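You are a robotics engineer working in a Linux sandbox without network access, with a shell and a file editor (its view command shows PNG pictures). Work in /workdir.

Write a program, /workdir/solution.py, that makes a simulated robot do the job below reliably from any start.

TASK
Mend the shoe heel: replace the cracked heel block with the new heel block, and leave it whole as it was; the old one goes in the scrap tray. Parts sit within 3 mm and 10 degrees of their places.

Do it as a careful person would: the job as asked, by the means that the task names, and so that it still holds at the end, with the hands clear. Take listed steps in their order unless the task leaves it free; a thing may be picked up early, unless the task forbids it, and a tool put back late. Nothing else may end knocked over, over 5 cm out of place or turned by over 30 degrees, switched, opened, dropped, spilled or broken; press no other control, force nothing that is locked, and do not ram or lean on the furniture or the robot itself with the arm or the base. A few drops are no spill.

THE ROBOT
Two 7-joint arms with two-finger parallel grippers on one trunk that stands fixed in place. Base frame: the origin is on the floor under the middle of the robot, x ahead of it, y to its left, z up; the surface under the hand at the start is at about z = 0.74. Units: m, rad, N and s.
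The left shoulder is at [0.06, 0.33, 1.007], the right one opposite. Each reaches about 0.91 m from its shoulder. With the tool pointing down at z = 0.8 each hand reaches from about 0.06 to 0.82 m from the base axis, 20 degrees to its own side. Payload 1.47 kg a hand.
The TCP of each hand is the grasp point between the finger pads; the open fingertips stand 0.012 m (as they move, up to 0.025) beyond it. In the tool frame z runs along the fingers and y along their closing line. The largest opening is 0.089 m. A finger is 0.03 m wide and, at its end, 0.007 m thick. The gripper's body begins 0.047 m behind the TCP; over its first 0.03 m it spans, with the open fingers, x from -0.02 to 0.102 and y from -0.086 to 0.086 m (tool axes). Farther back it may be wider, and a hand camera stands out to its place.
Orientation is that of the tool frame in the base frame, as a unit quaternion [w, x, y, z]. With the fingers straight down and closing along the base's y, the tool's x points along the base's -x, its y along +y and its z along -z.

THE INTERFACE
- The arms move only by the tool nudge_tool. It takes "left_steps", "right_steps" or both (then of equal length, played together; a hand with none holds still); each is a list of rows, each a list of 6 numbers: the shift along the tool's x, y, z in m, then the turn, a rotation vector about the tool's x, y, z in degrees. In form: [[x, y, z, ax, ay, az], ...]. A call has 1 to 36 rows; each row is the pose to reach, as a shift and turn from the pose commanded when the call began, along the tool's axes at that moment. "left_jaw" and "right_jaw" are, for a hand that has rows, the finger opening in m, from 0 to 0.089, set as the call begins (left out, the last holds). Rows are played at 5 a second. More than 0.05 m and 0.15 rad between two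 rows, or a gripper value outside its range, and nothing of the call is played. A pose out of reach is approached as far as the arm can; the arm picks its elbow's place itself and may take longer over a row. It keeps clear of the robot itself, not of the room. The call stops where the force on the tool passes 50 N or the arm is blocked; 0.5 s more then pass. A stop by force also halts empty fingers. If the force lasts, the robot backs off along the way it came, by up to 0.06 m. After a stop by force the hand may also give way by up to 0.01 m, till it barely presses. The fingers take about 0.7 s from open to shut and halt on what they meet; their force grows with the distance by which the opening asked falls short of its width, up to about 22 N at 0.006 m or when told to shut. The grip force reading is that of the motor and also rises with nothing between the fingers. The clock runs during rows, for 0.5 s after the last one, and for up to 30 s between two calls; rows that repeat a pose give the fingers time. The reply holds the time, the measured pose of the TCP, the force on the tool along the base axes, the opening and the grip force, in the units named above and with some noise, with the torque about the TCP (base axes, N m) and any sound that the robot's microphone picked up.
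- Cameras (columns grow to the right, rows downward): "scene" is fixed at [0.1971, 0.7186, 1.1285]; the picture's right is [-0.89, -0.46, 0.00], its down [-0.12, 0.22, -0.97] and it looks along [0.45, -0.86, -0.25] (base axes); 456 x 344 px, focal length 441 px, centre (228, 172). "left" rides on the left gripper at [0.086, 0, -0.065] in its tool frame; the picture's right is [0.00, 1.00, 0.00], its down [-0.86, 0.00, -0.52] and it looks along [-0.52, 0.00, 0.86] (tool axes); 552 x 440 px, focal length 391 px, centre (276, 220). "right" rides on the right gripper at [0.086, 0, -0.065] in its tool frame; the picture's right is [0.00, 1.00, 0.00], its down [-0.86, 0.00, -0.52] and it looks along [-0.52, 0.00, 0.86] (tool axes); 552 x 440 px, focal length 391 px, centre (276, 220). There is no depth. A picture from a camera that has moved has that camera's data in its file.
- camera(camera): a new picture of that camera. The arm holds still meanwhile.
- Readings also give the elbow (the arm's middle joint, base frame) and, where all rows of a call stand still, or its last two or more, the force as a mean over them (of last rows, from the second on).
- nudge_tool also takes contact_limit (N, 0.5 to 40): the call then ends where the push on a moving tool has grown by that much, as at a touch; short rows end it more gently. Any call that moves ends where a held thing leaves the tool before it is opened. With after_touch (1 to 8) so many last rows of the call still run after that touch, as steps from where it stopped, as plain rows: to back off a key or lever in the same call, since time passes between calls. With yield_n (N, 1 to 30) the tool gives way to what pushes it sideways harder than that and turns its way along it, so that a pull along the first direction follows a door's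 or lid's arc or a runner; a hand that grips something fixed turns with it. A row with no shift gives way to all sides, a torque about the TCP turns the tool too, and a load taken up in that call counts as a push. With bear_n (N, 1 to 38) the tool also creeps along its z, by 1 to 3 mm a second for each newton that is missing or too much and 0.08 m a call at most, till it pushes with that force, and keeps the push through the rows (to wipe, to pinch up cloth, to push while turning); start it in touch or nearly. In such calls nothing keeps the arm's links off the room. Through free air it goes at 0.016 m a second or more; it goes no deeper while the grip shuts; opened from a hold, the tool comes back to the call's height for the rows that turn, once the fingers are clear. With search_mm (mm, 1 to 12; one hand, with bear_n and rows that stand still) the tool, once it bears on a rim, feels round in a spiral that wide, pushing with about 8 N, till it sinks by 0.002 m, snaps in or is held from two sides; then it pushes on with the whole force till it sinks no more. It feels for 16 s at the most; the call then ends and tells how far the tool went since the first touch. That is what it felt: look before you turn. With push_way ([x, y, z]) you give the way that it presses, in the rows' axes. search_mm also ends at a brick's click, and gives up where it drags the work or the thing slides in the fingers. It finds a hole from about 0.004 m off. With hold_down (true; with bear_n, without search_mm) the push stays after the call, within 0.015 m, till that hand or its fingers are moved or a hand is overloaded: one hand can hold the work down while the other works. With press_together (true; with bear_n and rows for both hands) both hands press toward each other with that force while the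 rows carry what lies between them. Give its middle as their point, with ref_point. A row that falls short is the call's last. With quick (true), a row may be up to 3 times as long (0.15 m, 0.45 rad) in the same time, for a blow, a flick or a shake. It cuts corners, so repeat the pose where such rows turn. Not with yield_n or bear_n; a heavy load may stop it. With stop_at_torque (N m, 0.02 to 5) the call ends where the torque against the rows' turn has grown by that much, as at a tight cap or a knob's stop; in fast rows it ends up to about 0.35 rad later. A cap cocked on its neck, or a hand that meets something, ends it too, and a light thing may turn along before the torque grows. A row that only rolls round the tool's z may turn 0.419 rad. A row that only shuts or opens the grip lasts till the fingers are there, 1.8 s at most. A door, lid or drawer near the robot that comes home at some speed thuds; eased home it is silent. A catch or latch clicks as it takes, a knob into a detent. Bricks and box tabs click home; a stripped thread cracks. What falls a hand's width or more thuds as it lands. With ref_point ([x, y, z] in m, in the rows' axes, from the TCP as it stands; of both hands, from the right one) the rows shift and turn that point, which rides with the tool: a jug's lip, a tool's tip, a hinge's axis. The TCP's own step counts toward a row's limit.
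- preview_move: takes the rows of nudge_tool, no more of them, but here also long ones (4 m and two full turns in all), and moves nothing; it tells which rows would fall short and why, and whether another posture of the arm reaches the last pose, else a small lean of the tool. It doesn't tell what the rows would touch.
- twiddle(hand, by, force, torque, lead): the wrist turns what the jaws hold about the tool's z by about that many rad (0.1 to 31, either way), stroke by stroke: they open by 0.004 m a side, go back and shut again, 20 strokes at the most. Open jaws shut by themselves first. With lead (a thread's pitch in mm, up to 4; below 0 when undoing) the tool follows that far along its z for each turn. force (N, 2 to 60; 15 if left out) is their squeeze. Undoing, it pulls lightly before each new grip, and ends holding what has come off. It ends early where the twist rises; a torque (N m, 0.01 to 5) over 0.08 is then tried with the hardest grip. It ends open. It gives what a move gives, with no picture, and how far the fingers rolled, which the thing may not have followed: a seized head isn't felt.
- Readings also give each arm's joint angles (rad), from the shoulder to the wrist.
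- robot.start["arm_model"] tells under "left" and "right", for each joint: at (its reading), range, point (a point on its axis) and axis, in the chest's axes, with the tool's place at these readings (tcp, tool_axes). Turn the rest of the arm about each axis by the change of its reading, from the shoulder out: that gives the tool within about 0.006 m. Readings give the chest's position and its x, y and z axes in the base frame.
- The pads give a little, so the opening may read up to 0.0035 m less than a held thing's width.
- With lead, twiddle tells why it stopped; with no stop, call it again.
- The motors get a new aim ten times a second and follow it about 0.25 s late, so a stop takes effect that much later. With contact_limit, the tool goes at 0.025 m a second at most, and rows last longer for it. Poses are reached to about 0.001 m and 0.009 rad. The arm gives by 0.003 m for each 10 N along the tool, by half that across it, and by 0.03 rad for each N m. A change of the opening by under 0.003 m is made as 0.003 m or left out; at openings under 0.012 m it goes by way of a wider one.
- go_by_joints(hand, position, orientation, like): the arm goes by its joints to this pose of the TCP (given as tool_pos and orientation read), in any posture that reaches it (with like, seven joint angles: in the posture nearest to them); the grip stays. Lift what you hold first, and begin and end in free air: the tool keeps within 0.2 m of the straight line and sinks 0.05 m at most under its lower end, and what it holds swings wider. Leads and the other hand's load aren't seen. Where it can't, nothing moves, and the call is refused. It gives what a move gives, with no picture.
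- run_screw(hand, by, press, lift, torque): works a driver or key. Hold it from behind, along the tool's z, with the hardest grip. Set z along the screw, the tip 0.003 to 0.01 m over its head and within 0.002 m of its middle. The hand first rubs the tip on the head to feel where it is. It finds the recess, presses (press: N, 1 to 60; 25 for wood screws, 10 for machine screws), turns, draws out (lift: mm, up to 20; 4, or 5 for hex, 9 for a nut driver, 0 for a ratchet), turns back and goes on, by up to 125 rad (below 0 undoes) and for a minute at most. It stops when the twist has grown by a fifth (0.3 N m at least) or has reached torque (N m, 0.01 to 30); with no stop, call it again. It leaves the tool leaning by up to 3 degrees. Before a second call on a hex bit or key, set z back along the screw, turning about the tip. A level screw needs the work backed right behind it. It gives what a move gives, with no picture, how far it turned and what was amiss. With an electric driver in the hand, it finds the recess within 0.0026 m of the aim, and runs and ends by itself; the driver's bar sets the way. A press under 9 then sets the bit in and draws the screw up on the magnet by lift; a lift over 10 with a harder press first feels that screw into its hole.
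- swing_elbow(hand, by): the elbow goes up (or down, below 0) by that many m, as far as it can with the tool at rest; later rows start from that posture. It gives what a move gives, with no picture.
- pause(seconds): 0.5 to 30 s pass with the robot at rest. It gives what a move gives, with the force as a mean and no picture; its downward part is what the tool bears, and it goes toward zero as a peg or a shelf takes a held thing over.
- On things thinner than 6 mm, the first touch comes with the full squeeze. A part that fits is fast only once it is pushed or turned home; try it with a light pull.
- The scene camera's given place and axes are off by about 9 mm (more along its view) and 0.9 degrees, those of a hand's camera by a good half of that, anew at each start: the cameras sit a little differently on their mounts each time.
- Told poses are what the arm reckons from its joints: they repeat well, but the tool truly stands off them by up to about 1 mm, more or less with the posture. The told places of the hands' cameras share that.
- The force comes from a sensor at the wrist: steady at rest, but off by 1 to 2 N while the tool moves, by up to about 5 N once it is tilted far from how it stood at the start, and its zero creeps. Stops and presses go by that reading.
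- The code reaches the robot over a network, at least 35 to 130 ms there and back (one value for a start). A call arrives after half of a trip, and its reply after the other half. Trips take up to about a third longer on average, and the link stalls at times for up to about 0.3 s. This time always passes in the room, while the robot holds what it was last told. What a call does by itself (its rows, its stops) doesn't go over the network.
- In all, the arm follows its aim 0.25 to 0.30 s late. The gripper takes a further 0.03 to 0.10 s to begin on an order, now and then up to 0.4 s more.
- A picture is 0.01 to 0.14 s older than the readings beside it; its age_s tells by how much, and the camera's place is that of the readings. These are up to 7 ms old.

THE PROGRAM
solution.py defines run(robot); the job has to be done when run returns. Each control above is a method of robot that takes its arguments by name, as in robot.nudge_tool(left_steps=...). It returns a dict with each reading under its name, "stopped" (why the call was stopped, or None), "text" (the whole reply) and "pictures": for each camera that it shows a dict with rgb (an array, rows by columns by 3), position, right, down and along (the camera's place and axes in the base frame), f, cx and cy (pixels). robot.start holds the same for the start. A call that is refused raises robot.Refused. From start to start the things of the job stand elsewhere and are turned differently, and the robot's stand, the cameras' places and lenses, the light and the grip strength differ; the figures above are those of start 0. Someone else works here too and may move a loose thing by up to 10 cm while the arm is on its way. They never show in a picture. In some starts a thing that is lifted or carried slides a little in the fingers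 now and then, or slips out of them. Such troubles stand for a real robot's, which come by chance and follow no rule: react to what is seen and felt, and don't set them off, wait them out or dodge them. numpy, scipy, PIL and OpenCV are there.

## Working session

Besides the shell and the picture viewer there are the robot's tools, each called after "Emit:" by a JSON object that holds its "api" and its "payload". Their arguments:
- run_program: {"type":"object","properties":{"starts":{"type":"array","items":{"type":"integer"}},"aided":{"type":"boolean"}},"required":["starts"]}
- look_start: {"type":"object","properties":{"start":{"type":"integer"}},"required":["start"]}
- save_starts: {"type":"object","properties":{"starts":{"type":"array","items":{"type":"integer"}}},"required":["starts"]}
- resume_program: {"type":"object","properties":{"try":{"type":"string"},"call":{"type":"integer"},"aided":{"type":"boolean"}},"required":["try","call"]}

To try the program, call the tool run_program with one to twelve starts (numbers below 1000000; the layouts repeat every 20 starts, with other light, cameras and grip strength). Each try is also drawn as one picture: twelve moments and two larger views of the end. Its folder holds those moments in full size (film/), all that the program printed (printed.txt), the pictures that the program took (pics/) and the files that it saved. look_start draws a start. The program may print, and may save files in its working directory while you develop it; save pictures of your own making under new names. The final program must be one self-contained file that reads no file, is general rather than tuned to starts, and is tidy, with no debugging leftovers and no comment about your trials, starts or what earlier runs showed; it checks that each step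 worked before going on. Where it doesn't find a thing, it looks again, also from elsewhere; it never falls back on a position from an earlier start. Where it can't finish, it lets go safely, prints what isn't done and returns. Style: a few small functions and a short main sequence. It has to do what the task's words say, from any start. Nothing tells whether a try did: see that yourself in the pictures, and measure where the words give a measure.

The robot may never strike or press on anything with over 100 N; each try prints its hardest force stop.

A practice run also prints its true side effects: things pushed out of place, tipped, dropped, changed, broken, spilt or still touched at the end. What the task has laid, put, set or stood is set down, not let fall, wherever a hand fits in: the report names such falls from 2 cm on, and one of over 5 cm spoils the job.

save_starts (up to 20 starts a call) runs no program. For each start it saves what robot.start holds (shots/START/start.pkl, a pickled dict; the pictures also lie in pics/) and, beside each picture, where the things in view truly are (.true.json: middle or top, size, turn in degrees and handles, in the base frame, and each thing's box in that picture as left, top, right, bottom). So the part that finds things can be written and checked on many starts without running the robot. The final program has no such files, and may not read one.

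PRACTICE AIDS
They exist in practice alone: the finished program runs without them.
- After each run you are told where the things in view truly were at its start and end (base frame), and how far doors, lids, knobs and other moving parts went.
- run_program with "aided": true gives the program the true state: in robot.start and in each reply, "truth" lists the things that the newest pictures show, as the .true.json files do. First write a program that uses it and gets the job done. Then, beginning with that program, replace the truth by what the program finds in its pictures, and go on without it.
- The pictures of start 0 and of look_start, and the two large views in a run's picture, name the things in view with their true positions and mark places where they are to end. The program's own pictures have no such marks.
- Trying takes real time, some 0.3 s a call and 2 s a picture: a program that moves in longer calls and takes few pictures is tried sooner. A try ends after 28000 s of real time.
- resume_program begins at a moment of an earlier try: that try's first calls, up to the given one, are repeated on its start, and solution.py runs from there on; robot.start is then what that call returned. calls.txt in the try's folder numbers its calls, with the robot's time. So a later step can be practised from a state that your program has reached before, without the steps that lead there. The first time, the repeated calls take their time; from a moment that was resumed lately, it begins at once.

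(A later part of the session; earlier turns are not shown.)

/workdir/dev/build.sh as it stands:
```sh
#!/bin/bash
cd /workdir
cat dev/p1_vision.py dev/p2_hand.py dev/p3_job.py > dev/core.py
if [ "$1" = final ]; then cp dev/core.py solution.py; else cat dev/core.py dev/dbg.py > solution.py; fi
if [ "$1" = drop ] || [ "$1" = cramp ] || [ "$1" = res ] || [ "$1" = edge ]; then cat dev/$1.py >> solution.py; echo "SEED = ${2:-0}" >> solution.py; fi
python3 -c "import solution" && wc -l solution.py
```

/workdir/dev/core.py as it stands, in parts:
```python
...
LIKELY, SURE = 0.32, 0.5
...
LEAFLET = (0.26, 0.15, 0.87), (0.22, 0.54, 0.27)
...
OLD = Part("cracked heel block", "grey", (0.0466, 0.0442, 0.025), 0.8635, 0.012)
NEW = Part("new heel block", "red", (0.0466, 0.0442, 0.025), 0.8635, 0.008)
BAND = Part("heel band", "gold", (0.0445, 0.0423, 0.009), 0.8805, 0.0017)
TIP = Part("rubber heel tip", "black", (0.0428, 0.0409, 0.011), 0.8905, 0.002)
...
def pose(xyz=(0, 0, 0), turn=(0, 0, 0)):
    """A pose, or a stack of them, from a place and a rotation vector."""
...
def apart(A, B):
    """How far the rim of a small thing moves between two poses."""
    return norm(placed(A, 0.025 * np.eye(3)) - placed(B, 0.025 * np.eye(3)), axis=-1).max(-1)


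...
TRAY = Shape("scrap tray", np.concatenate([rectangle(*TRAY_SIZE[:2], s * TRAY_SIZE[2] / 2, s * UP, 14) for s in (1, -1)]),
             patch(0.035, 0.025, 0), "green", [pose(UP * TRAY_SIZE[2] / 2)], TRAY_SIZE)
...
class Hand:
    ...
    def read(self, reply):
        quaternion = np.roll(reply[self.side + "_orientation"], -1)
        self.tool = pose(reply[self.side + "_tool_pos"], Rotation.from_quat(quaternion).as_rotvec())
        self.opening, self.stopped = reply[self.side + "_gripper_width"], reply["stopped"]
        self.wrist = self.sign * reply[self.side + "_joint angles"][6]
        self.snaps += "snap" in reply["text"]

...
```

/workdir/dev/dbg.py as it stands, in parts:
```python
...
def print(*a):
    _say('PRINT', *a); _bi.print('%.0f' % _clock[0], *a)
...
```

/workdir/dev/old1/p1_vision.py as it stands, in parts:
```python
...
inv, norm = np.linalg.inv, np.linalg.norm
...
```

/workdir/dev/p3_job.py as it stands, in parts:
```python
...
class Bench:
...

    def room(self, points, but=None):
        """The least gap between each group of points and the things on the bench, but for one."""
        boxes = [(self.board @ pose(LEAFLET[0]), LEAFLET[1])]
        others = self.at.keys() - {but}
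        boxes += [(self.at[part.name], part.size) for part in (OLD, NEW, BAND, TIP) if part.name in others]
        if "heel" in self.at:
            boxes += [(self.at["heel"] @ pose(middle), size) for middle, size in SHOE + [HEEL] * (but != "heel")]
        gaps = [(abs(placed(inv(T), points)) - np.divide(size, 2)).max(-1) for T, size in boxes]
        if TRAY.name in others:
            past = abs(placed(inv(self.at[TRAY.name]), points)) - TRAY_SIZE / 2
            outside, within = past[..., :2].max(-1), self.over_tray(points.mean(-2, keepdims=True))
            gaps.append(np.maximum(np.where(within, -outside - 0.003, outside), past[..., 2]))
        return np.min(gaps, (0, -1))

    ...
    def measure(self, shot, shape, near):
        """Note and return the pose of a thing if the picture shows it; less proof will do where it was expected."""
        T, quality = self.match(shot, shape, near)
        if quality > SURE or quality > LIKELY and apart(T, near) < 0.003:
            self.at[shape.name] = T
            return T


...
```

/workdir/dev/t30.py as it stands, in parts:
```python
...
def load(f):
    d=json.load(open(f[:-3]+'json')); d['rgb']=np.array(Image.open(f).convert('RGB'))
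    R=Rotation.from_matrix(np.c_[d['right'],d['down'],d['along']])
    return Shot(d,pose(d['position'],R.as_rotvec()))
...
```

View /workdir/pics/m.png

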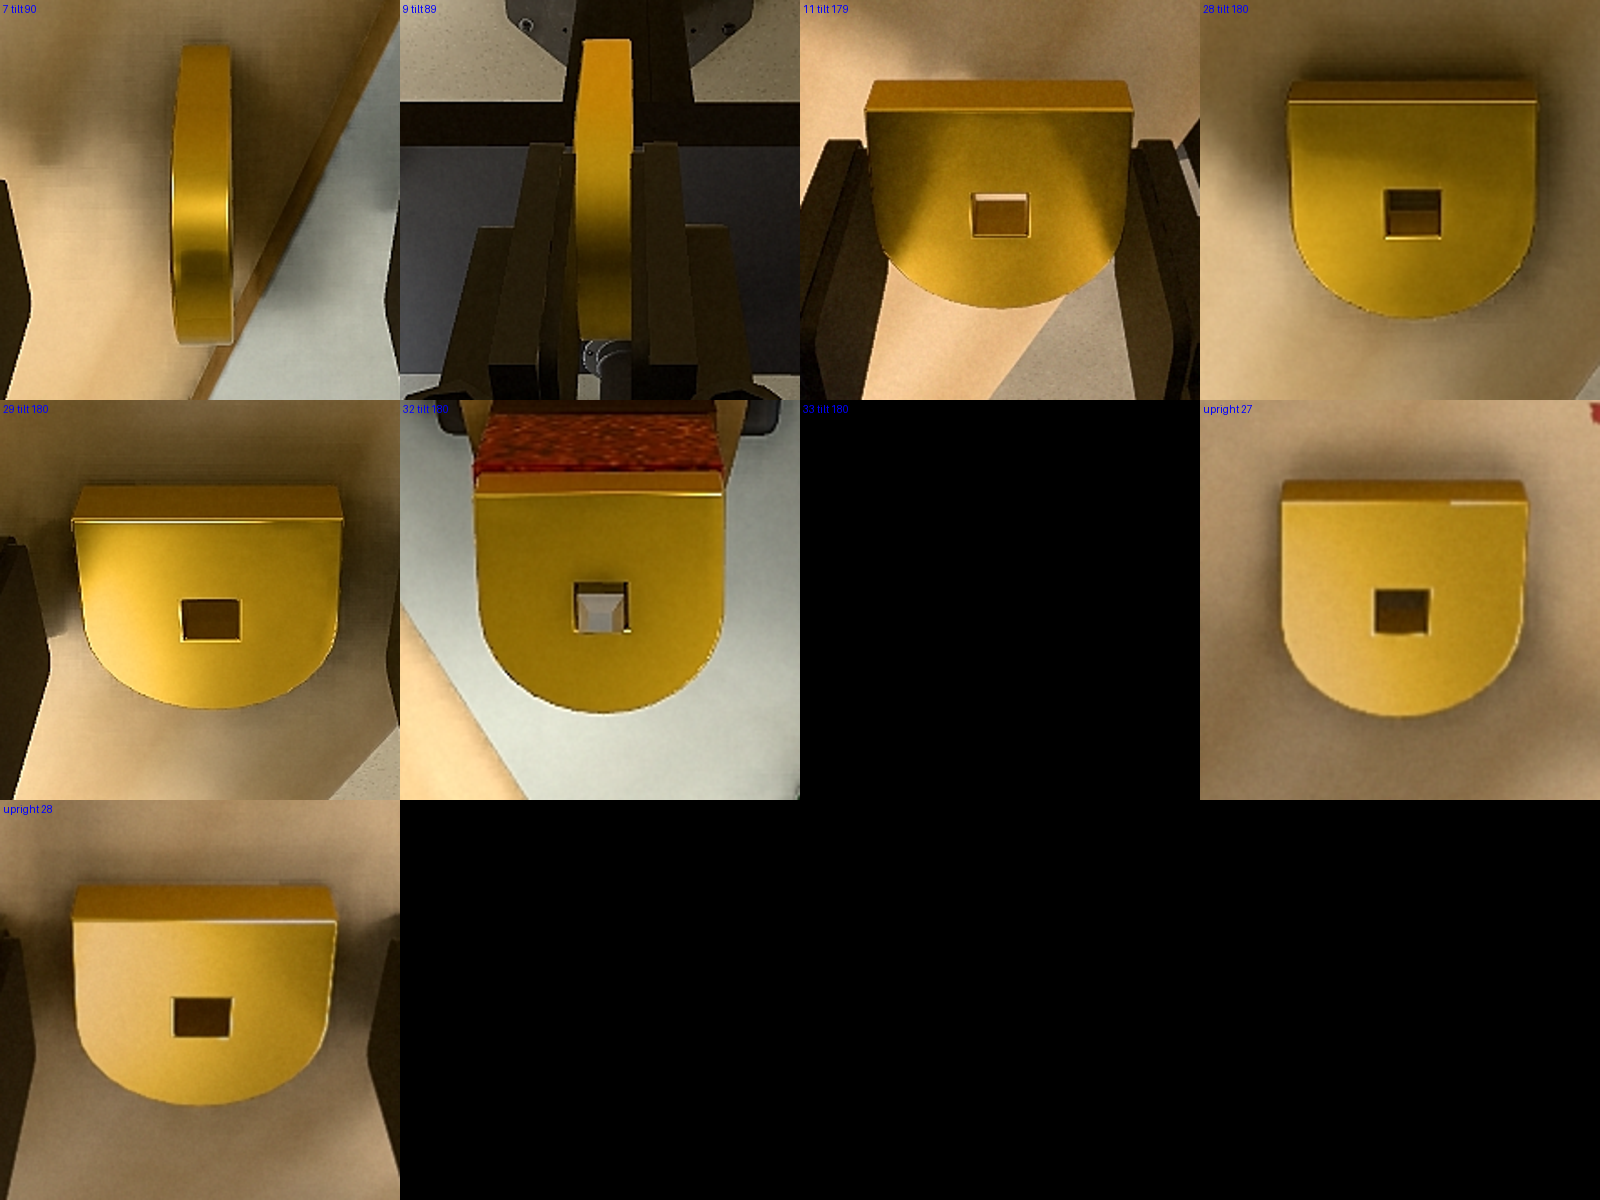

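```bash
cd /workdir && python3 - <<'E'
def sub(path, a, b):
    s=open(path).read(); assert s.count(a)==1,(path,a); open(path,'w').write(s.replace(a,b))
p='dev/p3_job.py'
sub(p,'''    def room(self, points, but=None):
        """The least gap between each group of points and the things on the bench, but for one."""
        boxes = [(self.board @ pose(LEAFLET[0]), LEAFLET[1])]
        others = self.at.keys() - {but}
        boxes += [(self.at[part.name], part.size) for part in (OLD, NEW, BAND, TIP) if part.name in others]
''','''    def loose(self, but):
        """Pose and size of each part that lies about, but for one."""
        return [(self.at[part.name], part.size) for part in (OLD, NEW, BAND, TIP) if part.name in self.at.keys() - {but}]

    def room(self, points, but=None):
        """The least gap between each group of points and the things on the bench, but for one."""
        boxes = [(self.board @ pose(LEAFLET[0]), LEAFLET[1])] + self.loose(but)
''')
sub(p,'''        if TRAY.name in others:
''','''        if TRAY.name in self.at.keys() - {but}:
''')
sub(p,'''        if quality > SURE or quality > LIKELY and apart(T, near) < 0.003:
''','''        mistaken = shape is not TRAY and any(norm(T[:3, 3] - other[:3, 3]) < 0.008 for other, _ in self.loose(shape.name))
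        if not mistaken and quality > (LIKELY if apart(T, near) < 0.003 else SURE):
''')
E
dev/build.sh drop 5
```

```text
1168 solution.py
```

Emit:
{"api": "run_program", "payload": {"starts": [80,81,82,83,84,85,86,87,88,89], "aided": true}}

```text
start 80: the program ran to its end; ended at 366 s after 188 calls; force stops 0; side effects: none; picture: runs/028_start80/film.png
truly, at the start (base frame, m): upturned shoe middle [0.538, -0.205, 0.823], turned -88.0 degrees; heel lift middle [0.536, -0.121, 0.847], turned -88.0 degrees; new heel block middle [0.594, -0.429, 0.752], turned -160.0 degrees; heel band middle [0.536, -0.121, 0.88], turned -88.0 degrees; rubber heel tip middle [0.536, -0.121, 0.891], turned -88.0 degrees; cracked heel block middle [0.536, -0.121, 0.863], turned -88.0 degrees; scrap tray top [0.49, 0.1, 0.756], turned -85.0 degrees; scrap tray middle [0.49, 0.1, 0.764], turned -85.0 degrees; heel work board middle [0.529, -0.097, 0.746], turned -85.0 degrees
truly, at the end (base frame, m): upturned shoe middle [0.538, -0.206, 0.823], turned -88.0 degrees; heel lift middle [0.536, -0.121, 0.847], turned -88.0 degrees; new heel block middle [0.536, -0.121, 0.863], turned -88.0 degrees; heel band middle [0.536, -0.121, 0.88], turned -88.0 degrees; rubber heel tip middle [0.536, -0.121, 0.891], turned -88.0 degrees; cracked heel block middle [0.49, 0.1, 0.768], turned 6.0 degrees; scrap tray top [0.49, 0.1, 0.756], turned -85.0 degrees
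DROP rubber heel tip [ 0.684 -0.347  0.821]
51 Trying again: the rubber heel tip slipped out of the fingers.
72 Trying again: the rubber heel tip couldn't be pulled clear.
DROP rubber heel tip [0.45  0.201 0.82 ]
153 Trying again: the rubber heel tip slipped out of the fingers.
359 The heel is mended.
t=366 calls=188 pics=48 elbows 0.39 0.46

start 81: the program ran to its end; ended at 245 s after 133 calls; force stops 0; side effects: heel block old was dropped, not set down; picture: runs/028_start81/film.png
truly, at the start (base frame, m): upturned shoe middle [0.51, -0.021, 0.823], turned -105.0 degrees; heel lift middle [0.532, 0.06, 0.847], turned -105.0 degrees; new heel block middle [0.362, -0.234, 0.761], turned 91.0 degrees; heel band middle [0.532, 0.06, 0.88], turned -105.0 degrees; rubber heel tip middle [0.532, 0.06, 0.891], turned -105.0 degrees; cracked heel block middle [0.532, 0.06, 0.863], turned -105.0 degrees; scrap tray top [0.466, 0.264, 0.756], turned -89.0 degrees; scrap tray middle [0.466, 0.264, 0.764], turned -89.0 degrees; heel work board middle [0.489, 0.064, 0.746], turned -89.0 degrees
truly, at the end (base frame, m): upturned shoe middle [0.511, -0.021, 0.823], turned -105.0 degrees; heel lift middle [0.532, 0.06, 0.847], turned -105.0 degrees; new heel block middle [0.532, 0.06, 0.863], turned -106.0 degrees; heel band middle [0.533, 0.06, 0.88], turned -106.0 degrees; rubber heel tip middle [0.532, 0.06, 0.891], turned -106.0 degrees; cracked heel block middle [0.45, 0.264, 0.778], turned 0.0 degrees; scrap tray top [0.466, 0.264, 0.756], turned -89.0 degrees; scrap tray middle [0.466, 0.264, 0.764], turned -89.0 degrees
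DROP cracked heel block [0.448 0.263 0.934]
94 Trying again: the cracked heel block slipped out of the fingers.
DROP rubber heel tip [0.498 0.135 0.94 ]
197 Trying again: the rubber heel tip slipped out of the fingers.
238 The heel is mended.
t=245 calls=133 pics=36 elbows 0.37 0.28

start 82: the program ran to its end; ended at 345 s after 191 calls; force stops 0; side effects: none; picture: runs/028_start82/film.png
truly, at the start (base frame, m): upturned shoe middle [0.623, -0.011, 0.823], turned -75.0 degrees; heel lift middle [0.602, 0.071, 0.847], turned -75.0 degrees; new heel block middle [0.53, -0.311, 0.764], turned -77.0 degrees; heel band middle [0.602, 0.071, 0.88], turned -75.0 degrees; rubber heel tip middle [0.602, 0.071, 0.891], turned -75.0 degrees; cracked heel block middle [0.602, 0.071, 0.863], turned -75.0 degrees; scrap tray top [0.576, 0.177, 0.756], turned -88.0 degrees; scrap tray middle [0.576, 0.177, 0.764], turned -88.0 degrees
truly, at the end (base frame, m): upturned shoe middle [0.624, -0.011, 0.823], turned -75.0 degrees; heel lift middle [0.603, 0.071, 0.847], turned -75.0 degrees; new heel block middle [0.603, 0.071, 0.863], turned -76.0 degrees; heel band middle [0.602, 0.071, 0.88], turned -75.0 degrees; rubber heel tip middle [0.602, 0.071, 0.891], turned -74.0 degrees; cracked heel block middle [0.575, 0.177, 0.768], turned 2.0 degrees; scrap tray top [0.576, 0.177, 0.756], turned -88.0 degrees
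122 Trying again: the new heel block slipped out of the fingers.
DROP new heel block [0.543 0.048 0.951]
144 Trying again: the new heel block slipped out of the fingers.
231 Trying again: the new heel block has moved.
340 The heel is mended.
t=345 calls=191 pics=52 elbows 0.37 0.39

start 83: the program ran to its end; ended at 411 s after 198 calls; force stops 0; side effects: none; picture: runs/028_start83/film.png
truly, at the start (base frame, m): upturned shoe middle [0.63, 0.02, 0.823], turned -89.0 degrees; heel lift middle [0.63, 0.104, 0.847], turned -89.0 degrees; new heel block middle [0.63, -0.324, 0.752], turned -52.0 degrees; heel band middle [0.63, 0.104, 0.88], turned -89.0 degrees; rubber heel tip middle [0.63, 0.104, 0.891], turned -89.0 degrees; cracked heel block middle [0.63, 0.104, 0.863], turned -89.0 degrees; scrap tray top [0.61, 0.214, 0.756], turned -91.0 degrees; scrap tray middle [0.61, 0.214, 0.764], turned -91.0 degrees
truly, at the end (base frame, m): upturned shoe middle [0.631, 0.02, 0.823], turned -90.0 degrees; heel lift middle [0.63, 0.104, 0.847], turned -89.0 degrees; new heel block middle [0.63, 0.104, 0.863], turned -90.0 degrees; heel band middle [0.63, 0.104, 0.88], turned -89.0 degrees; rubber heel tip middle [0.63, 0.104, 0.891], turned -89.0 degrees; cracked heel block middle [0.611, 0.215, 0.768], turned 179.0 degrees; scrap tray top [0.61, 0.215, 0.756], turned -91.0 degrees
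DROP cracked heel block [0.587 0.13  0.954]
91 Trying again: the cracked heel block slipped out of the fingers.
194 Trying again: the cracked heel block slipped out of the fingers.
DROP new heel block [ 0.438 -0.144  0.82 ]
309 Trying again: the new heel block slipped out of the fingers.
404 The heel is mended.
t=411 calls=198 pics=58 elbows 0.52 0.37

start 84: the program ran to its end; ended at 364 s after 195 calls; force stops 0; side effects: none; picture: runs/028_start84/film.png
truly, at the start (base frame, m): upturned shoe middle [0.685, 0.125, 0.823], turned -56.0 degrees; heel lift middle [0.638, 0.195, 0.847], turned -56.0 degrees; new heel block middle [0.681, -0.232, 0.752], turned 95.0 degrees; heel band middle [0.638, 0.195, 0.88], turned -56.0 degrees; rubber heel tip middle [0.638, 0.195, 0.891], turned -56.0 degrees; cracked heel block middle [0.638, 0.195, 0.863], turned -56.0 degrees; scrap tray top [0.673, 0.357, 0.756], turned -92.0 degrees
truly, at the end (base frame, m): upturned shoe middle [0.685, 0.125, 0.823], turned -56.0 degrees; heel lift middle [0.638, 0.195, 0.847], turned -56.0 degrees; new heel block middle [0.639, 0.195, 0.863], turned -56.0 degrees; heel band middle [0.638, 0.195, 0.88], turned -56.0 degrees; rubber heel tip middle [0.638, 0.195, 0.891], turned -56.0 degrees; cracked heel block middle [0.672, 0.356, 0.768], turned -2.0 degrees; scrap tray top [0.673, 0.357, 0.756], turned -92.0 degrees
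DROP rubber heel tip [0.594 0.373 0.821]
39 Trying again: the rubber heel tip slipped out of the fingers.
DROP rubber heel tip [0.611 0.248 0.939]
262 Trying again: the rubber heel tip slipped out of the fingers.
358 The heel is mended.
t=364 calls=195 pics=51 elbows 0.53 0.32

start 85: the program ran to its end; ended at 429 s after 205 calls; force stops 0; side effects: none; picture: runs/028_start85/film.png
truly, at the start (base frame, m): upturned shoe middle [0.498, 0.045, 0.823], turned -115.0 degrees; heel lift middle [0.533, 0.122, 0.847], turned -115.0 degrees; new heel block middle [0.411, -0.258, 0.761], turned -83.0 degrees; heel band middle [0.533, 0.121, 0.88], turned -115.0 degrees; rubber heel tip middle [0.533, 0.121, 0.891], turned -115.0 degrees; cracked heel block middle [0.533, 0.122, 0.863], turned -115.0 degrees; scrap tray top [0.457, 0.264, 0.756], turned -89.0 degrees; scrap tray middle [0.457, 0.264, 0.764], turned -89.0 degrees; heel work board middle [0.482, 0.065, 0.746], turned -89.0 degrees; heel leaflet middle [0.745, 0.227, 0.873], turned -86.0 degrees
truly, at the end (base frame, m): upturned shoe middle [0.498, 0.045, 0.823], turned -115.0 degrees; heel lift middle [0.533, 0.121, 0.847], turned -115.0 degrees; new heel block middle [0.534, 0.122, 0.863], turned -115.0 degrees; heel band middle [0.534, 0.122, 0.88], turned -114.0 degrees; rubber heel tip middle [0.533, 0.121, 0.891], turned -114.0 degrees; cracked heel block middle [0.458, 0.264, 0.768], turned 1.0 degrees; scrap tray top [0.457, 0.264, 0.756], turned -89.0 degrees; scrap tray middle [0.457, 0.264, 0.764], turned -89.0 degrees
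DROP heel band [ 0.449 -0.079  0.938]
67 Trying again: the heel band slipped out of the fingers.
87 Trying again: the heel band couldn't be pulled clear.
106 Trying again: the heel band couldn't be pulled clear.
DROP rubber heel tip [0.534 0.271 0.87 ]
305 Trying again: the rubber heel tip slipped out of the fingers.
342 Trying again: the fingers didn't get down round the rubber heel tip.
424 The heel is mended.
t=429 calls=205 pics=49 elbows 0.39 0.33

start 86: the program ran to its end; ended at 406 s after 204 calls; force stops 0; side effects: none; picture: runs/028_start86/film.png
truly, at the start (base frame, m): upturned shoe middle [0.64, 0.03, 0.823], turned -85.0 degrees; heel lift middle [0.632, 0.114, 0.847], turned -85.0 degrees; new heel block middle [0.611, -0.28, 0.759], turned 48.0 degrees; heel band middle [0.632, 0.114, 0.88], turned -85.0 degrees; rubber heel tip middle [0.632, 0.114, 0.891], turned -85.0 degrees; cracked heel block middle [0.632, 0.114, 0.863], turned -85.0 degrees; scrap tray top [0.653, 0.251, 0.756], turned -88.0 degrees
truly, at the end (base frame, m): upturned shoe middle [0.64, 0.03, 0.823], turned -85.0 degrees; heel lift middle [0.633, 0.114, 0.847], turned -85.0 degrees; new heel block middle [0.633, 0.114, 0.863], turned -84.0 degrees; heel band middle [0.633, 0.114, 0.88], turned -84.0 degrees; rubber heel tip middle [0.633, 0.114, 0.891], turned -85.0 degrees; cracked heel block middle [0.653, 0.251, 0.768], turned 3.0 degrees; scrap tray top [0.653, 0.251, 0.756], turned -88.0 degrees
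DROP cracked heel block [0.632 0.159 0.954]
93 Trying again: the cracked heel block slipped out of the fingers.
DROP cracked heel block [0.465 0.2   0.825]
125 Trying again: the cracked heel block slipped out of the fingers.
147 Trying again: the cracked heel block has moved.
337 Trying again: the heel band slipped out of the fingers.
399 The heel is mended.
t=406 calls=204 pics=54 elbows 0.33 0.38

start 87: the program ran to its end; ended at 376 s after 167 calls; force stops 0; side effects: heel block old was dropped, not set down; picture: runs/028_start87/film.png
truly, at the start (base frame, m): upturned shoe middle [0.449, -0.052, 0.823], turned -115.0 degrees; heel lift middle [0.485, 0.024, 0.847], turned -115.0 degrees; new heel block middle [0.488, -0.302, 0.764], turned 131.0 degrees; heel band middle [0.485, 0.024, 0.88], turned -115.0 degrees; rubber heel tip middle [0.485, 0.024, 0.891], turned -115.0 degrees; cracked heel block middle [0.485, 0.024, 0.863], turned -115.0 degrees; scrap tray top [0.438, 0.191, 0.756], turned -86.0 degrees; scrap tray middle [0.438, 0.191, 0.764], turned -86.0 degrees; heel work board middle [0.472, -0.007, 0.746], turned -86.0 degrees
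truly, at the end (base frame, m): upturned shoe middle [0.449, -0.052, 0.823], turned -115.0 degrees; heel lift middle [0.485, 0.025, 0.847], turned -115.0 degrees; new heel block middle [0.485, 0.024, 0.863], turned -116.0 degrees; heel band middle [0.485, 0.024, 0.88], turned -116.0 degrees; rubber heel tip middle [0.659, 0.174, 0.745], turned 11.0 degrees; cracked heel block middle [0.424, 0.212, 0.768], turned -51.0 degrees; scrap tray top [0.438, 0.191, 0.756], turned -86.0 degrees
DROP cracked heel block [0.476 0.042 0.954]
96 Trying again: the cracked heel block slipped out of the fingers.
DROP rubber heel tip [0.5   0.049 0.941]
210 Trying again: the rubber heel tip slipped out of the fingers.
362 Stopped: the rubber heel tip isn't to be seen. Not done: pressing on the tip.
t=376 calls=167 pics=50 elbows 0.41 0.42

start 88: the program ran to its end; ended at 276 s after 152 calls; force stops 0; side effects: none; picture: runs/028_start88/film.png
truly, at the start (base frame, m): upturned shoe middle [0.568, -0.006, 0.823], turned -73.0 degrees; heel lift middle [0.543, 0.075, 0.847], turned -73.0 degrees; new heel block middle [0.558, -0.171, 0.764], turned -109.0 degrees; heel band middle [0.543, 0.075, 0.88], turned -73.0 degrees; rubber heel tip middle [0.543, 0.075, 0.891], turned -73.0 degrees; cracked heel block middle [0.543, 0.075, 0.863], turned -73.0 degrees; scrap tray top [0.523, 0.294, 0.756], turned -89.0 degrees; scrap tray middle [0.523, 0.294, 0.764], turned -89.0 degrees; heel work board middle [0.548, 0.095, 0.746], turned -89.0 degrees
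truly, at the end (base frame, m): upturned shoe middle [0.568, -0.006, 0.823], turned -73.0 degrees; heel lift middle [0.543, 0.075, 0.847], turned -73.0 degrees; new heel block middle [0.543, 0.075, 0.863], turned -73.0 degrees; heel band middle [0.544, 0.075, 0.88], turned -73.0 degrees; rubber heel tip middle [0.543, 0.075, 0.891], turned -72.0 degrees; cracked heel block middle [0.523, 0.294, 0.768], turned 1.0 degrees; scrap tray top [0.523, 0.294, 0.756], turned -89.0 degrees
DROP rubber heel tip [0.479 0.166 0.87 ]
227 Trying again: the rubber heel tip slipped out of the fingers.
270 The heel is mended.
t=276 calls=152 pics=39 elbows 0.39 0.45

start 89: the program ran to its end; ended at 347 s after 178 calls; force stops 0; side effects: none; picture: runs/028_start89/film.png
truly, at the start (base frame, m): upturned shoe middle [0.551, -0.086, 0.823], turned -77.0 degrees; heel lift middle [0.532, -0.004, 0.847], turned -77.0 degrees; new heel block middle [0.447, -0.366, 0.761], turned -130.0 degrees; heel band middle [0.532, -0.004, 0.88], turned -77.0 degrees; rubber heel tip middle [0.532, -0.004, 0.891], turned -77.0 degrees; cracked heel block middle [0.532, -0.004, 0.863], turned -77.0 degrees; scrap tray top [0.535, 0.158, 0.756], turned -90.0 degrees; heel work board middle [0.553, -0.042, 0.746], turned -90.0 degrees; scrap tray middle [0.535, 0.158, 0.764], turned -90.0 degrees
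truly, at the end (base frame, m): upturned shoe middle [0.551, -0.086, 0.823], turned -77.0 degrees; heel lift middle [0.532, -0.003, 0.847], turned -77.0 degrees; new heel block middle [0.533, -0.004, 0.863], turned -76.0 degrees; heel band middle [0.533, -0.004, 0.88], turned -76.0 degrees; rubber heel tip middle [0.532, -0.004, 0.891], turned -76.0 degrees; cracked heel block middle [0.537, 0.158, 0.768], turned -1.0 degrees; scrap tray top [0.535, 0.158, 0.756], turned -90.0 degrees
DROP new heel block [ 0.537 -0.097  0.951]
124 Trying again: the new heel block slipped out of the fingers.
149 Trying again: the fingers didn't get down round the new heel block.
199 Trying again: the fingers didn't get down round the new heel block.
340 The heel is mended.
t=347 calls=178 pics=42 elbows 0.36 0.40
```

View /workdir/runs/028_start87/film.png

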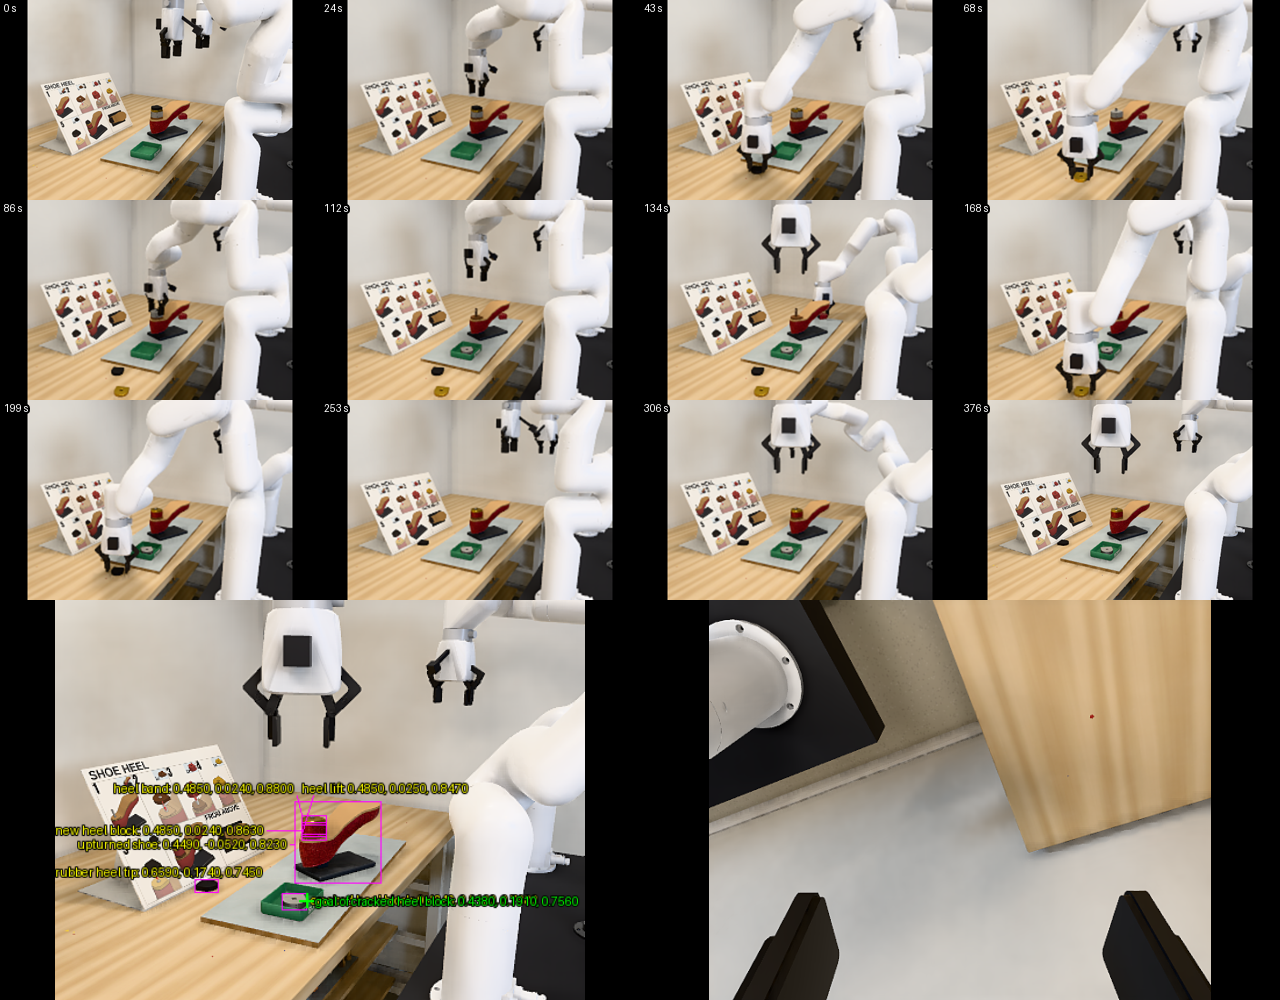

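```bash
cd /workdir && for s in 80 85; do echo == $s; grep -n -B14 -A1 "couldn't be pulled" runs/028_start$s/log.txt | cut -c1-210; done
```

```text
== 80
47-  56.0 c30  LOOK #6 right (0.6786 -0.4147 0.8260) y-88.5 t0.3
48-  56.0 c31    match rubber heel tip black 6 q 0.04 moved 6.1 (0.6735 -0.4158 0.7455) y-87.8 t0.0 ERR -3.5 -71.8 -10.5 yaw -0.8 (true tilt 32) 0.0s
49-  56.0 c31    search rubber heel tip black [6] 18980 24  q 0.49 (0.6764 -0.3434 0.7551) y-88.2 t29.3 ERR -0.6 0.6 -0.9 yaw -1.2 (true tilt 32) 0.2s
50-  59.3 c32      r 13 {'right_jaw': 0.06} [0.7142, -0.3417, 0.8997] F [0.0, -0.1, -0.1] w 0.0597 j7 93 E [0.3471, -0.339, 1.0851]  ['right hand out of reach, approached as far as the arm can: row 9 (row 9: th
51-  60.2 c33      r 7  [0.7142, -0.3419, 0.8995] F [-0.1, -0.1, -0.4] w 0.0597 j7 93 E [0.3471, -0.339, 1.0851]  ['right hand out of reach, approached as far as the arm can: row 1 (row 1: the arm is stretched;
52-  60.2 c33  LOOK #7 right (0.7142 -0.3419 0.8995) y-88.6 t11.9
53-  60.2 c34    match rubber heel tip black 7 q 0.61 moved 1.6 (0.6769 -0.3447 0.7550) y-87.2 t29.5 ERR -0.1 -0.7 -1.0 yaw -0.2 (true tilt 32) 0.3s
54-  60.2 c34  >> pull_clear rubber heel tip (0.6769 -0.3447 0.7550) y-87.2 t29.5
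55-  62.8 c35      r 7 {'right_jaw': 0.06} [0.677, -0.3452, 0.9163] F [0.2, -0.3, -0.1] w 0.0597 j7 95 E [0.257, -0.38, 1.224]  
56-  62.8 c35  >> straddle rubber heel tip (0.6771 -0.3447 0.7767) y-87.2 t0.0
57-  62.8 c35  >> feel (0.6771 -0.3447 0.7767) y-87.2 t0.0
58-  69.2 c36      r 29 {'contact_limit': 4} [0.6762, -0.3448, 0.7774] F [0.0, -0.4, 0.1] w 0.0597 j7 98 E [0.2911, -0.3901, 1.1839]  
59-  69.2 c36  << left 0.7 mm
60-  71.9 c37      r 5 {'right_jaw': 0.0} [0.6806, -0.3447, 0.7835] F [2.4, -0.1, 7.6] w 0.0108 j7 98 E [0.29, -0.39, 1.1859]  
61:  71.9 c37  PRINT Trying again: the rubber heel tip couldn't be pulled clear.
62-  71.9 c37  >> recover rubber heel tip
== 85
71-  71.9 c41      l 4 {'left_jaw': 0.06} [0.4237, -0.1389, 0.837] F [0.0, -0.1, 1.0] w 0.0596 j7 -67 E [0.162, 0.1589, 1.228]  
72-  71.9 c41  LOOK #10 left (0.4237 -0.1389 0.8370) y-114.4 t0.1
73-  71.9 c42    match heel band gold 10 q 0.00 moved 2.1 (0.4264 -0.1363 0.7565) y-113.9 t0.0 ERR -27.6 -71.3 0.5 yaw 145.1 (true tilt 180) 0.0s
74-  71.9 c42    search heel band gold [10] 19131 24  q 0.88 (0.4539 -0.0646 0.7565) y100.4 t0.0 ERR -0.1 0.4 0.5 yaw -0.6 (true tilt 180) 0.5s
75-  75.4 c43      l 11 {'left_jaw': 0.06} [0.4533, -0.0624, 0.9373] F [-0.1, 0.1, 0.7] w 0.0596 j7 -40 E [0.1408, 0.2148, 1.2691]  
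76-  75.4 c43  LOOK #11 left (0.4533 -0.0624 0.9373) y-79.7 t0.3
77-  75.4 c44    match heel band gold 11 q 0.76 moved 0.8 (0.4541 -0.0649 0.7566) y101.4 t0.0 ERR 0.1 0.1 0.6 yaw 0.4 (true tilt 180) 0.4s
78-  75.4 c44  >> pull_clear heel band (0.4541 -0.0649 0.7566) y101.4 t0.0
79-  78.8 c45      l 11 {'left_jaw': 0.06} [0.4263, -0.137, 0.9046] F [0.4, -0.1, 1.0] w 0.0596 j7 -51 E [0.1548, 0.1031, 1.1739]  
80-  78.8 c45  >> straddle heel band (0.4476 -0.0729 0.7814) y-108.6 t28.6
81-  78.8 c45  >> feel (0.4476 -0.0729 0.7814) y-108.6 t28.6
82-  85.4 c46      l 30 {'contact_limit': 4} [0.4481, -0.073, 0.7815] F [0.5, 0.1, 1.3] w 0.0596 j7 -50 E [0.161, 0.1089, 1.1791]  
83-  85.4 c46  << left 0.1 mm
84-  87.2 c47      l 5 {'left_jaw': 0.0} [0.4475, -0.0767, 0.7895] F [0.4, -0.1, 1.1] w 0.0 j7 -50 E [0.161, 0.1109, 1.1821] stopped in row 1 (left hand): the held thing left the tool; the commanded pose is now
85:  87.2 c47  PRINT Trying again: the heel band couldn't be pulled clear.
86-  87.2 c47  >> recover heel band
87-  88.8 c48      l 4 {'left_jaw': 0.007} [0.4477, -0.0771, 0.79] F [-0.3, 1.0, 3.7] w 0.0081 j7 -50 E [0.161, 0.1109, 1.1821]  
88-  90.4 c49      l 5  [0.4402, -0.0992, 0.8332] F [0.4, 0.1, 0.8] w 0.0081 j7 -50 E [0.157, 0.113, 1.186]  
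89-  90.4 c49  >> pick heel band
90-  93.3 c50      l 11 {'left_jaw': 0.06} [0.4533, -0.0622, 0.937] F [-0.3, 0.2, 0.9] w 0.0596 j7 -39 E [0.1413, 0.2142, 1.269]  
91-  93.3 c50  LOOK #12 left (0.4533 -0.0622 0.9370) y-78.6 t0.6
92-  93.3 c51    match heel band gold 12 q 0.78 moved 14.2 (0.4454 -0.0597 0.7566) y113.7 t0.0 ERR -0.6 -0.7 0.6 yaw 0.7 (true tilt 180) 0.4s
93-  93.3 c51  >> pull_clear heel band (0.4454 -0.0597 0.7566) y113.7 t0.0
94-  97.3 c52      l 14 {'left_jaw': 0.06} [0.3972, -0.1197, 0.9041] F [0.1, 0.0, 1.2] w 0.0596 j7 -58 E [0.123, 0.1451, 1.2319]  
95-  97.3 c52  >> straddle heel band (0.4368 -0.0652 0.7814) y-126.3 t28.6
96-  97.3 c52  >> feel (0.4368 -0.0652 0.7814) y-126.3 t28.6
97- 103.7 c53      l 29 {'contact_limit': 4} [0.4366, -0.065, 0.781] F [0.2, 0.2, 0.5] w 0.0596 j7 -57 E [0.1469, 0.1312, 1.21]  
98- 103.7 c53  << left -0.4 mm
99- 106.2 c54      l 5 {'left_jaw': 0.0} [0.4364, -0.0651, 0.7811] F [0.0, 0.3, 1.1] w 0.0 j7 -57 E [0.1469, 0.1312, 1.21]  
100: 106.2 c54  PRINT Trying again: the heel band couldn't be pulled clear.
101- 106.2 c54  >> recover heel band
```

```bash
cd /workdir && python3 - <<'E'
import json,glob,numpy as np
for d in sorted(glob.glob('shots/*'),key=lambda s:int(s.split('/')[1])):
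    T={}
    for f in glob.glob(d+'/**/*.true.json',recursive=True):
        j=json.load(open(f)); j=j if isinstance(j,list) else j.get('things',j.get('truth',[]))
        for t in j:
            if 'centre' in t: T[t['name']]=t
    b,l=T.get('heel work board'),T.get('heel leaflet')
    if b and l:
        a=np.radians(b['yaw']+90); R=np.array([[np.cos(a),np.sin(a)],[-np.sin(a),np.cos(a)]])
        print(d,(R@(np.array(l['centre'][:2])-b['centre'][:2])).round(3),l['size'],l['yaw']-b['yaw'],l.get('tilt'),l.get('foot_top_z'))
    else: print(d,list(T)[:3],'..', bool(b),bool(l))
E
grep -n "LOOK\|search" runs/028_start87/log.txt | tail -42 | cut -c1-170
```

```text
shots/0 ['upturned shoe', 'heel lift', 'new heel block'] .. False False
shots/1 [0.292 0.185] [0.42, 0.193, 0.265] 2.0 0 [0.74, 1.005]
shots/2 ['upturned shoe', 'heel lift', 'new heel block'] .. True False
shots/3 ['upturned shoe', 'heel lift', 'new heel block'] .. True False
shots/4 ['upturned shoe', 'heel lift', 'new heel block'] .. False False
shots/5 ['upturned shoe', 'heel lift', 'new heel block'] .. True False
shots/6 ['upturned shoe', 'heel lift', 'new heel block'] .. False False
shots/7 [0.316 0.101] [0.42, 0.193, 0.265] -6.0 0 [0.74, 1.005]
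shots/8 ['upturned shoe', 'heel lift', 'new heel block'] .. True False
shots/9 ['upturned shoe', 'heel lift', 'new heel block'] .. True False
shots/10 ['upturned shoe', 'heel lift', 'new heel block'] .. True False
shots/11 ['upturned shoe', 'heel lift', 'new heel block'] .. False False
shots/12 ['upturned shoe', 'heel lift', 'new heel block'] .. True False
shots/13 ['upturned shoe', 'heel lift', 'new heel block'] .. True False
shots/14 [0.292 0.147] [0.42, 0.193, 0.265] -1.0 0 [0.74, 1.005]
shots/15 ['upturned shoe', 'heel lift', 'new heel block'] .. True False
shots/16 ['upturned shoe', 'heel lift', 'new heel block'] .. False False
shots/17 ['upturned shoe', 'heel lift', 'new heel block'] .. True False
shots/18 ['upturned shoe', 'heel lift', 'new heel block'] .. False False
shots/19 ['upturned shoe', 'heel lift', 'new heel block'] .. True False
112: 117.0 c62  LOOK #17 left (0.4263 0.2116 0.8516) y-51.4 t0.2
118: 127.2 c66  LOOK #18 right (0.4881 -0.3008 0.8438) y-49.0 t0.2
125: 132.2 c69  LOOK #19 right (0.4873 -0.3013 0.7833) y-48.5 t0.1
128: 134.4 c71  LOOK #20 right (0.4873 -0.3014 0.7835) y-48.5 t0.1
133: 141.5 c74  LOOK #21 right (0.4711 -0.0052 0.9587) y64.0 t0.1
145: 155.5 c81  LOOK #22 right (0.4860 0.0252 0.9433) y64.4 t0.1
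152: 163.5 c85  LOOK #23 left (0.3820 0.4470 0.8264) y-70.5 t0.2
159: 168.4 c88  LOOK #24 left (0.3833 0.4456 0.7656) y-70.5 t0.2
162: 171.1 c90  LOOK #25 left (0.3831 0.4464 0.7660) y-70.8 t0.3
167: 177.8 c93  LOOK #26 left (0.4985 0.0506 0.9517) y-115.8 t0.1
179: 189.4 c100 LOOK #27 left (0.4858 0.0249 0.9590) y-116.8 t0.0
184: 194.0 c102 LOOK #28 left (0.4629 0.3509 0.8268) y-70.5 t0.0
191: 198.9 c105 LOOK #29 left (0.4641 0.3503 0.7672) y-70.5 t0.0
194: 201.3 c107 LOOK #30 left (0.4643 0.3503 0.7675) y-70.5 t0.1
208: 215.6 c115 LOOK #31 left (0.4859 0.0244 0.9706) y-116.4 t0.3
213: 217.2 c117 LOOK #32 left (0.4850 0.0214 0.9711) y-116.9 t0.3
215: 217.2 c118   search rubber heel tip black [32] 19163 24  q 0.10 (0.4146 0.2081 0.7767) y41.2 t90.0 ERR -244.4 34.1 31.7 yaw 30.2 (true tilt 0) 0.2s
217: 219.1 c119 LOOK #33 left (0.4855 0.0242 1.0301) y-116.9 t0.1
218: 219.1 c120   search rubber heel tip black [33] 19163 24  q 0.08 (0.5072 -0.0002 0.7575) y-114.8 t0.0 ERR -151.8 -174.2 12.5 yaw -125.8 (true tilt 0) 0.2s
220: 226.4 c121 LOOK #34 left (0.5199 0.1501 1.0999) y89.9 t0.3
221: 226.4 c122   search rubber heel tip black [34] 19163 24  q 0.58 (0.4552 0.0263 0.7575) y64.4 t0.0 ERR -203.8 -147.7 12.5 yaw 53.4 (true tilt 0) 0.3s
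223: 230.2 c123 LOOK #35 left (0.4563 0.0282 0.9374) y64.5 t0.2
226: 239.2 c125 LOOK #36 left (0.4653 0.0454 0.9388) y64.6 t14.2
230: 252.6 c128 LOOK #37 left (0.3498 -0.0003 1.1500) y-179.8 t0.2
231: 252.6 c129   search rubber heel tip black [37] 19134 24  q 0.47 (0.2833 -0.2355 0.7605) y61.8 t90.0 ERR -375.7 -409.5 15.5 yaw 50.8 (true tilt 0) 0.2s
233: 257.5 c130 LOOK #38 left (0.2847 -0.2329 0.8482) y-118.4 t0.1
236: 263.0 c132 LOOK #39 left (0.5496 0.1492 1.1008) y-90.3 t0.2
237: 263.0 c133   search rubber heel tip black [39] 19097 24  q 0.41 (0.1801 0.4146 0.7604) y43.7 t90.0 ERR -478.9 240.6 15.4 yaw 32.7 (true tilt 0) 0.3s
239: 269.5 c134 LOOK #40 left (0.1826 0.4166 0.8491) y43.6 t0.1
242: 280.6 c136 LOOK #41 left (0.2370 0.4700 0.8837) y97.0 t29.6
247: 299.4 c140 LOOK #42 right (0.5203 -0.1501 1.1000) y-89.9 t0.3
248: 299.4 c141   search rubber heel tip black [42] 19061 24  q 0.31 (0.4337 0.2015 0.7618) y83.9 t0.0 ERR -225.3 27.5 16.8 yaw 72.9 (true tilt 0) 0.4s
250: 306.5 c142 LOOK #43 right (0.5504 -0.1502 1.1003) y89.8 t0.3
251: 306.5 c143   search rubber heel tip black [43] 19061 24  q 0.54 (0.4694 -0.0751 0.7575) y-26.8 t0.0 ERR -189.6 -249.1 12.5 yaw -37.8 (true tilt 0) 0.3s
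255: 316.2 c146 LOOK #44 left (0.4708 -0.0750 0.9355) y-26.9 t0.5
259: 329.3 c149 LOOK #45 left (0.3298 0.1996 1.1502) y-160.0 t0.1
260: 329.3 c150   search rubber heel tip black [45] 19045 24  q 0.33 (0.4605 0.0468 0.7724) y-24.3 t90.0 ERR -198.5 -127.2 27.4 yaw -35.3 (true tilt 0) 0.3s
262: 334.8 c151 LOOK #46 left (0.4615 0.0458 0.9407) y-24.4 t0.2
268: 342.6 c156 LOOK #47 right (0.3299 -0.1997 1.1500) y160.1 t0.5
269: 342.6 c157   search rubber heel tip black [47] 19024 24  q 0.40 (0.3999 -0.0871 0.7575) y153.9 t0.0 ERR -259.1 -261.1 12.5 yaw 142.9 (true tilt 0) 0.2s
273: 351.1 c160 LOOK #48 left (0.3982 -0.0868 0.9381) y-25.8 t0.2
276: 361.7 c162 LOOK #49 left (0.3338 -0.0848 0.9788) y-93.1 t42.8
```

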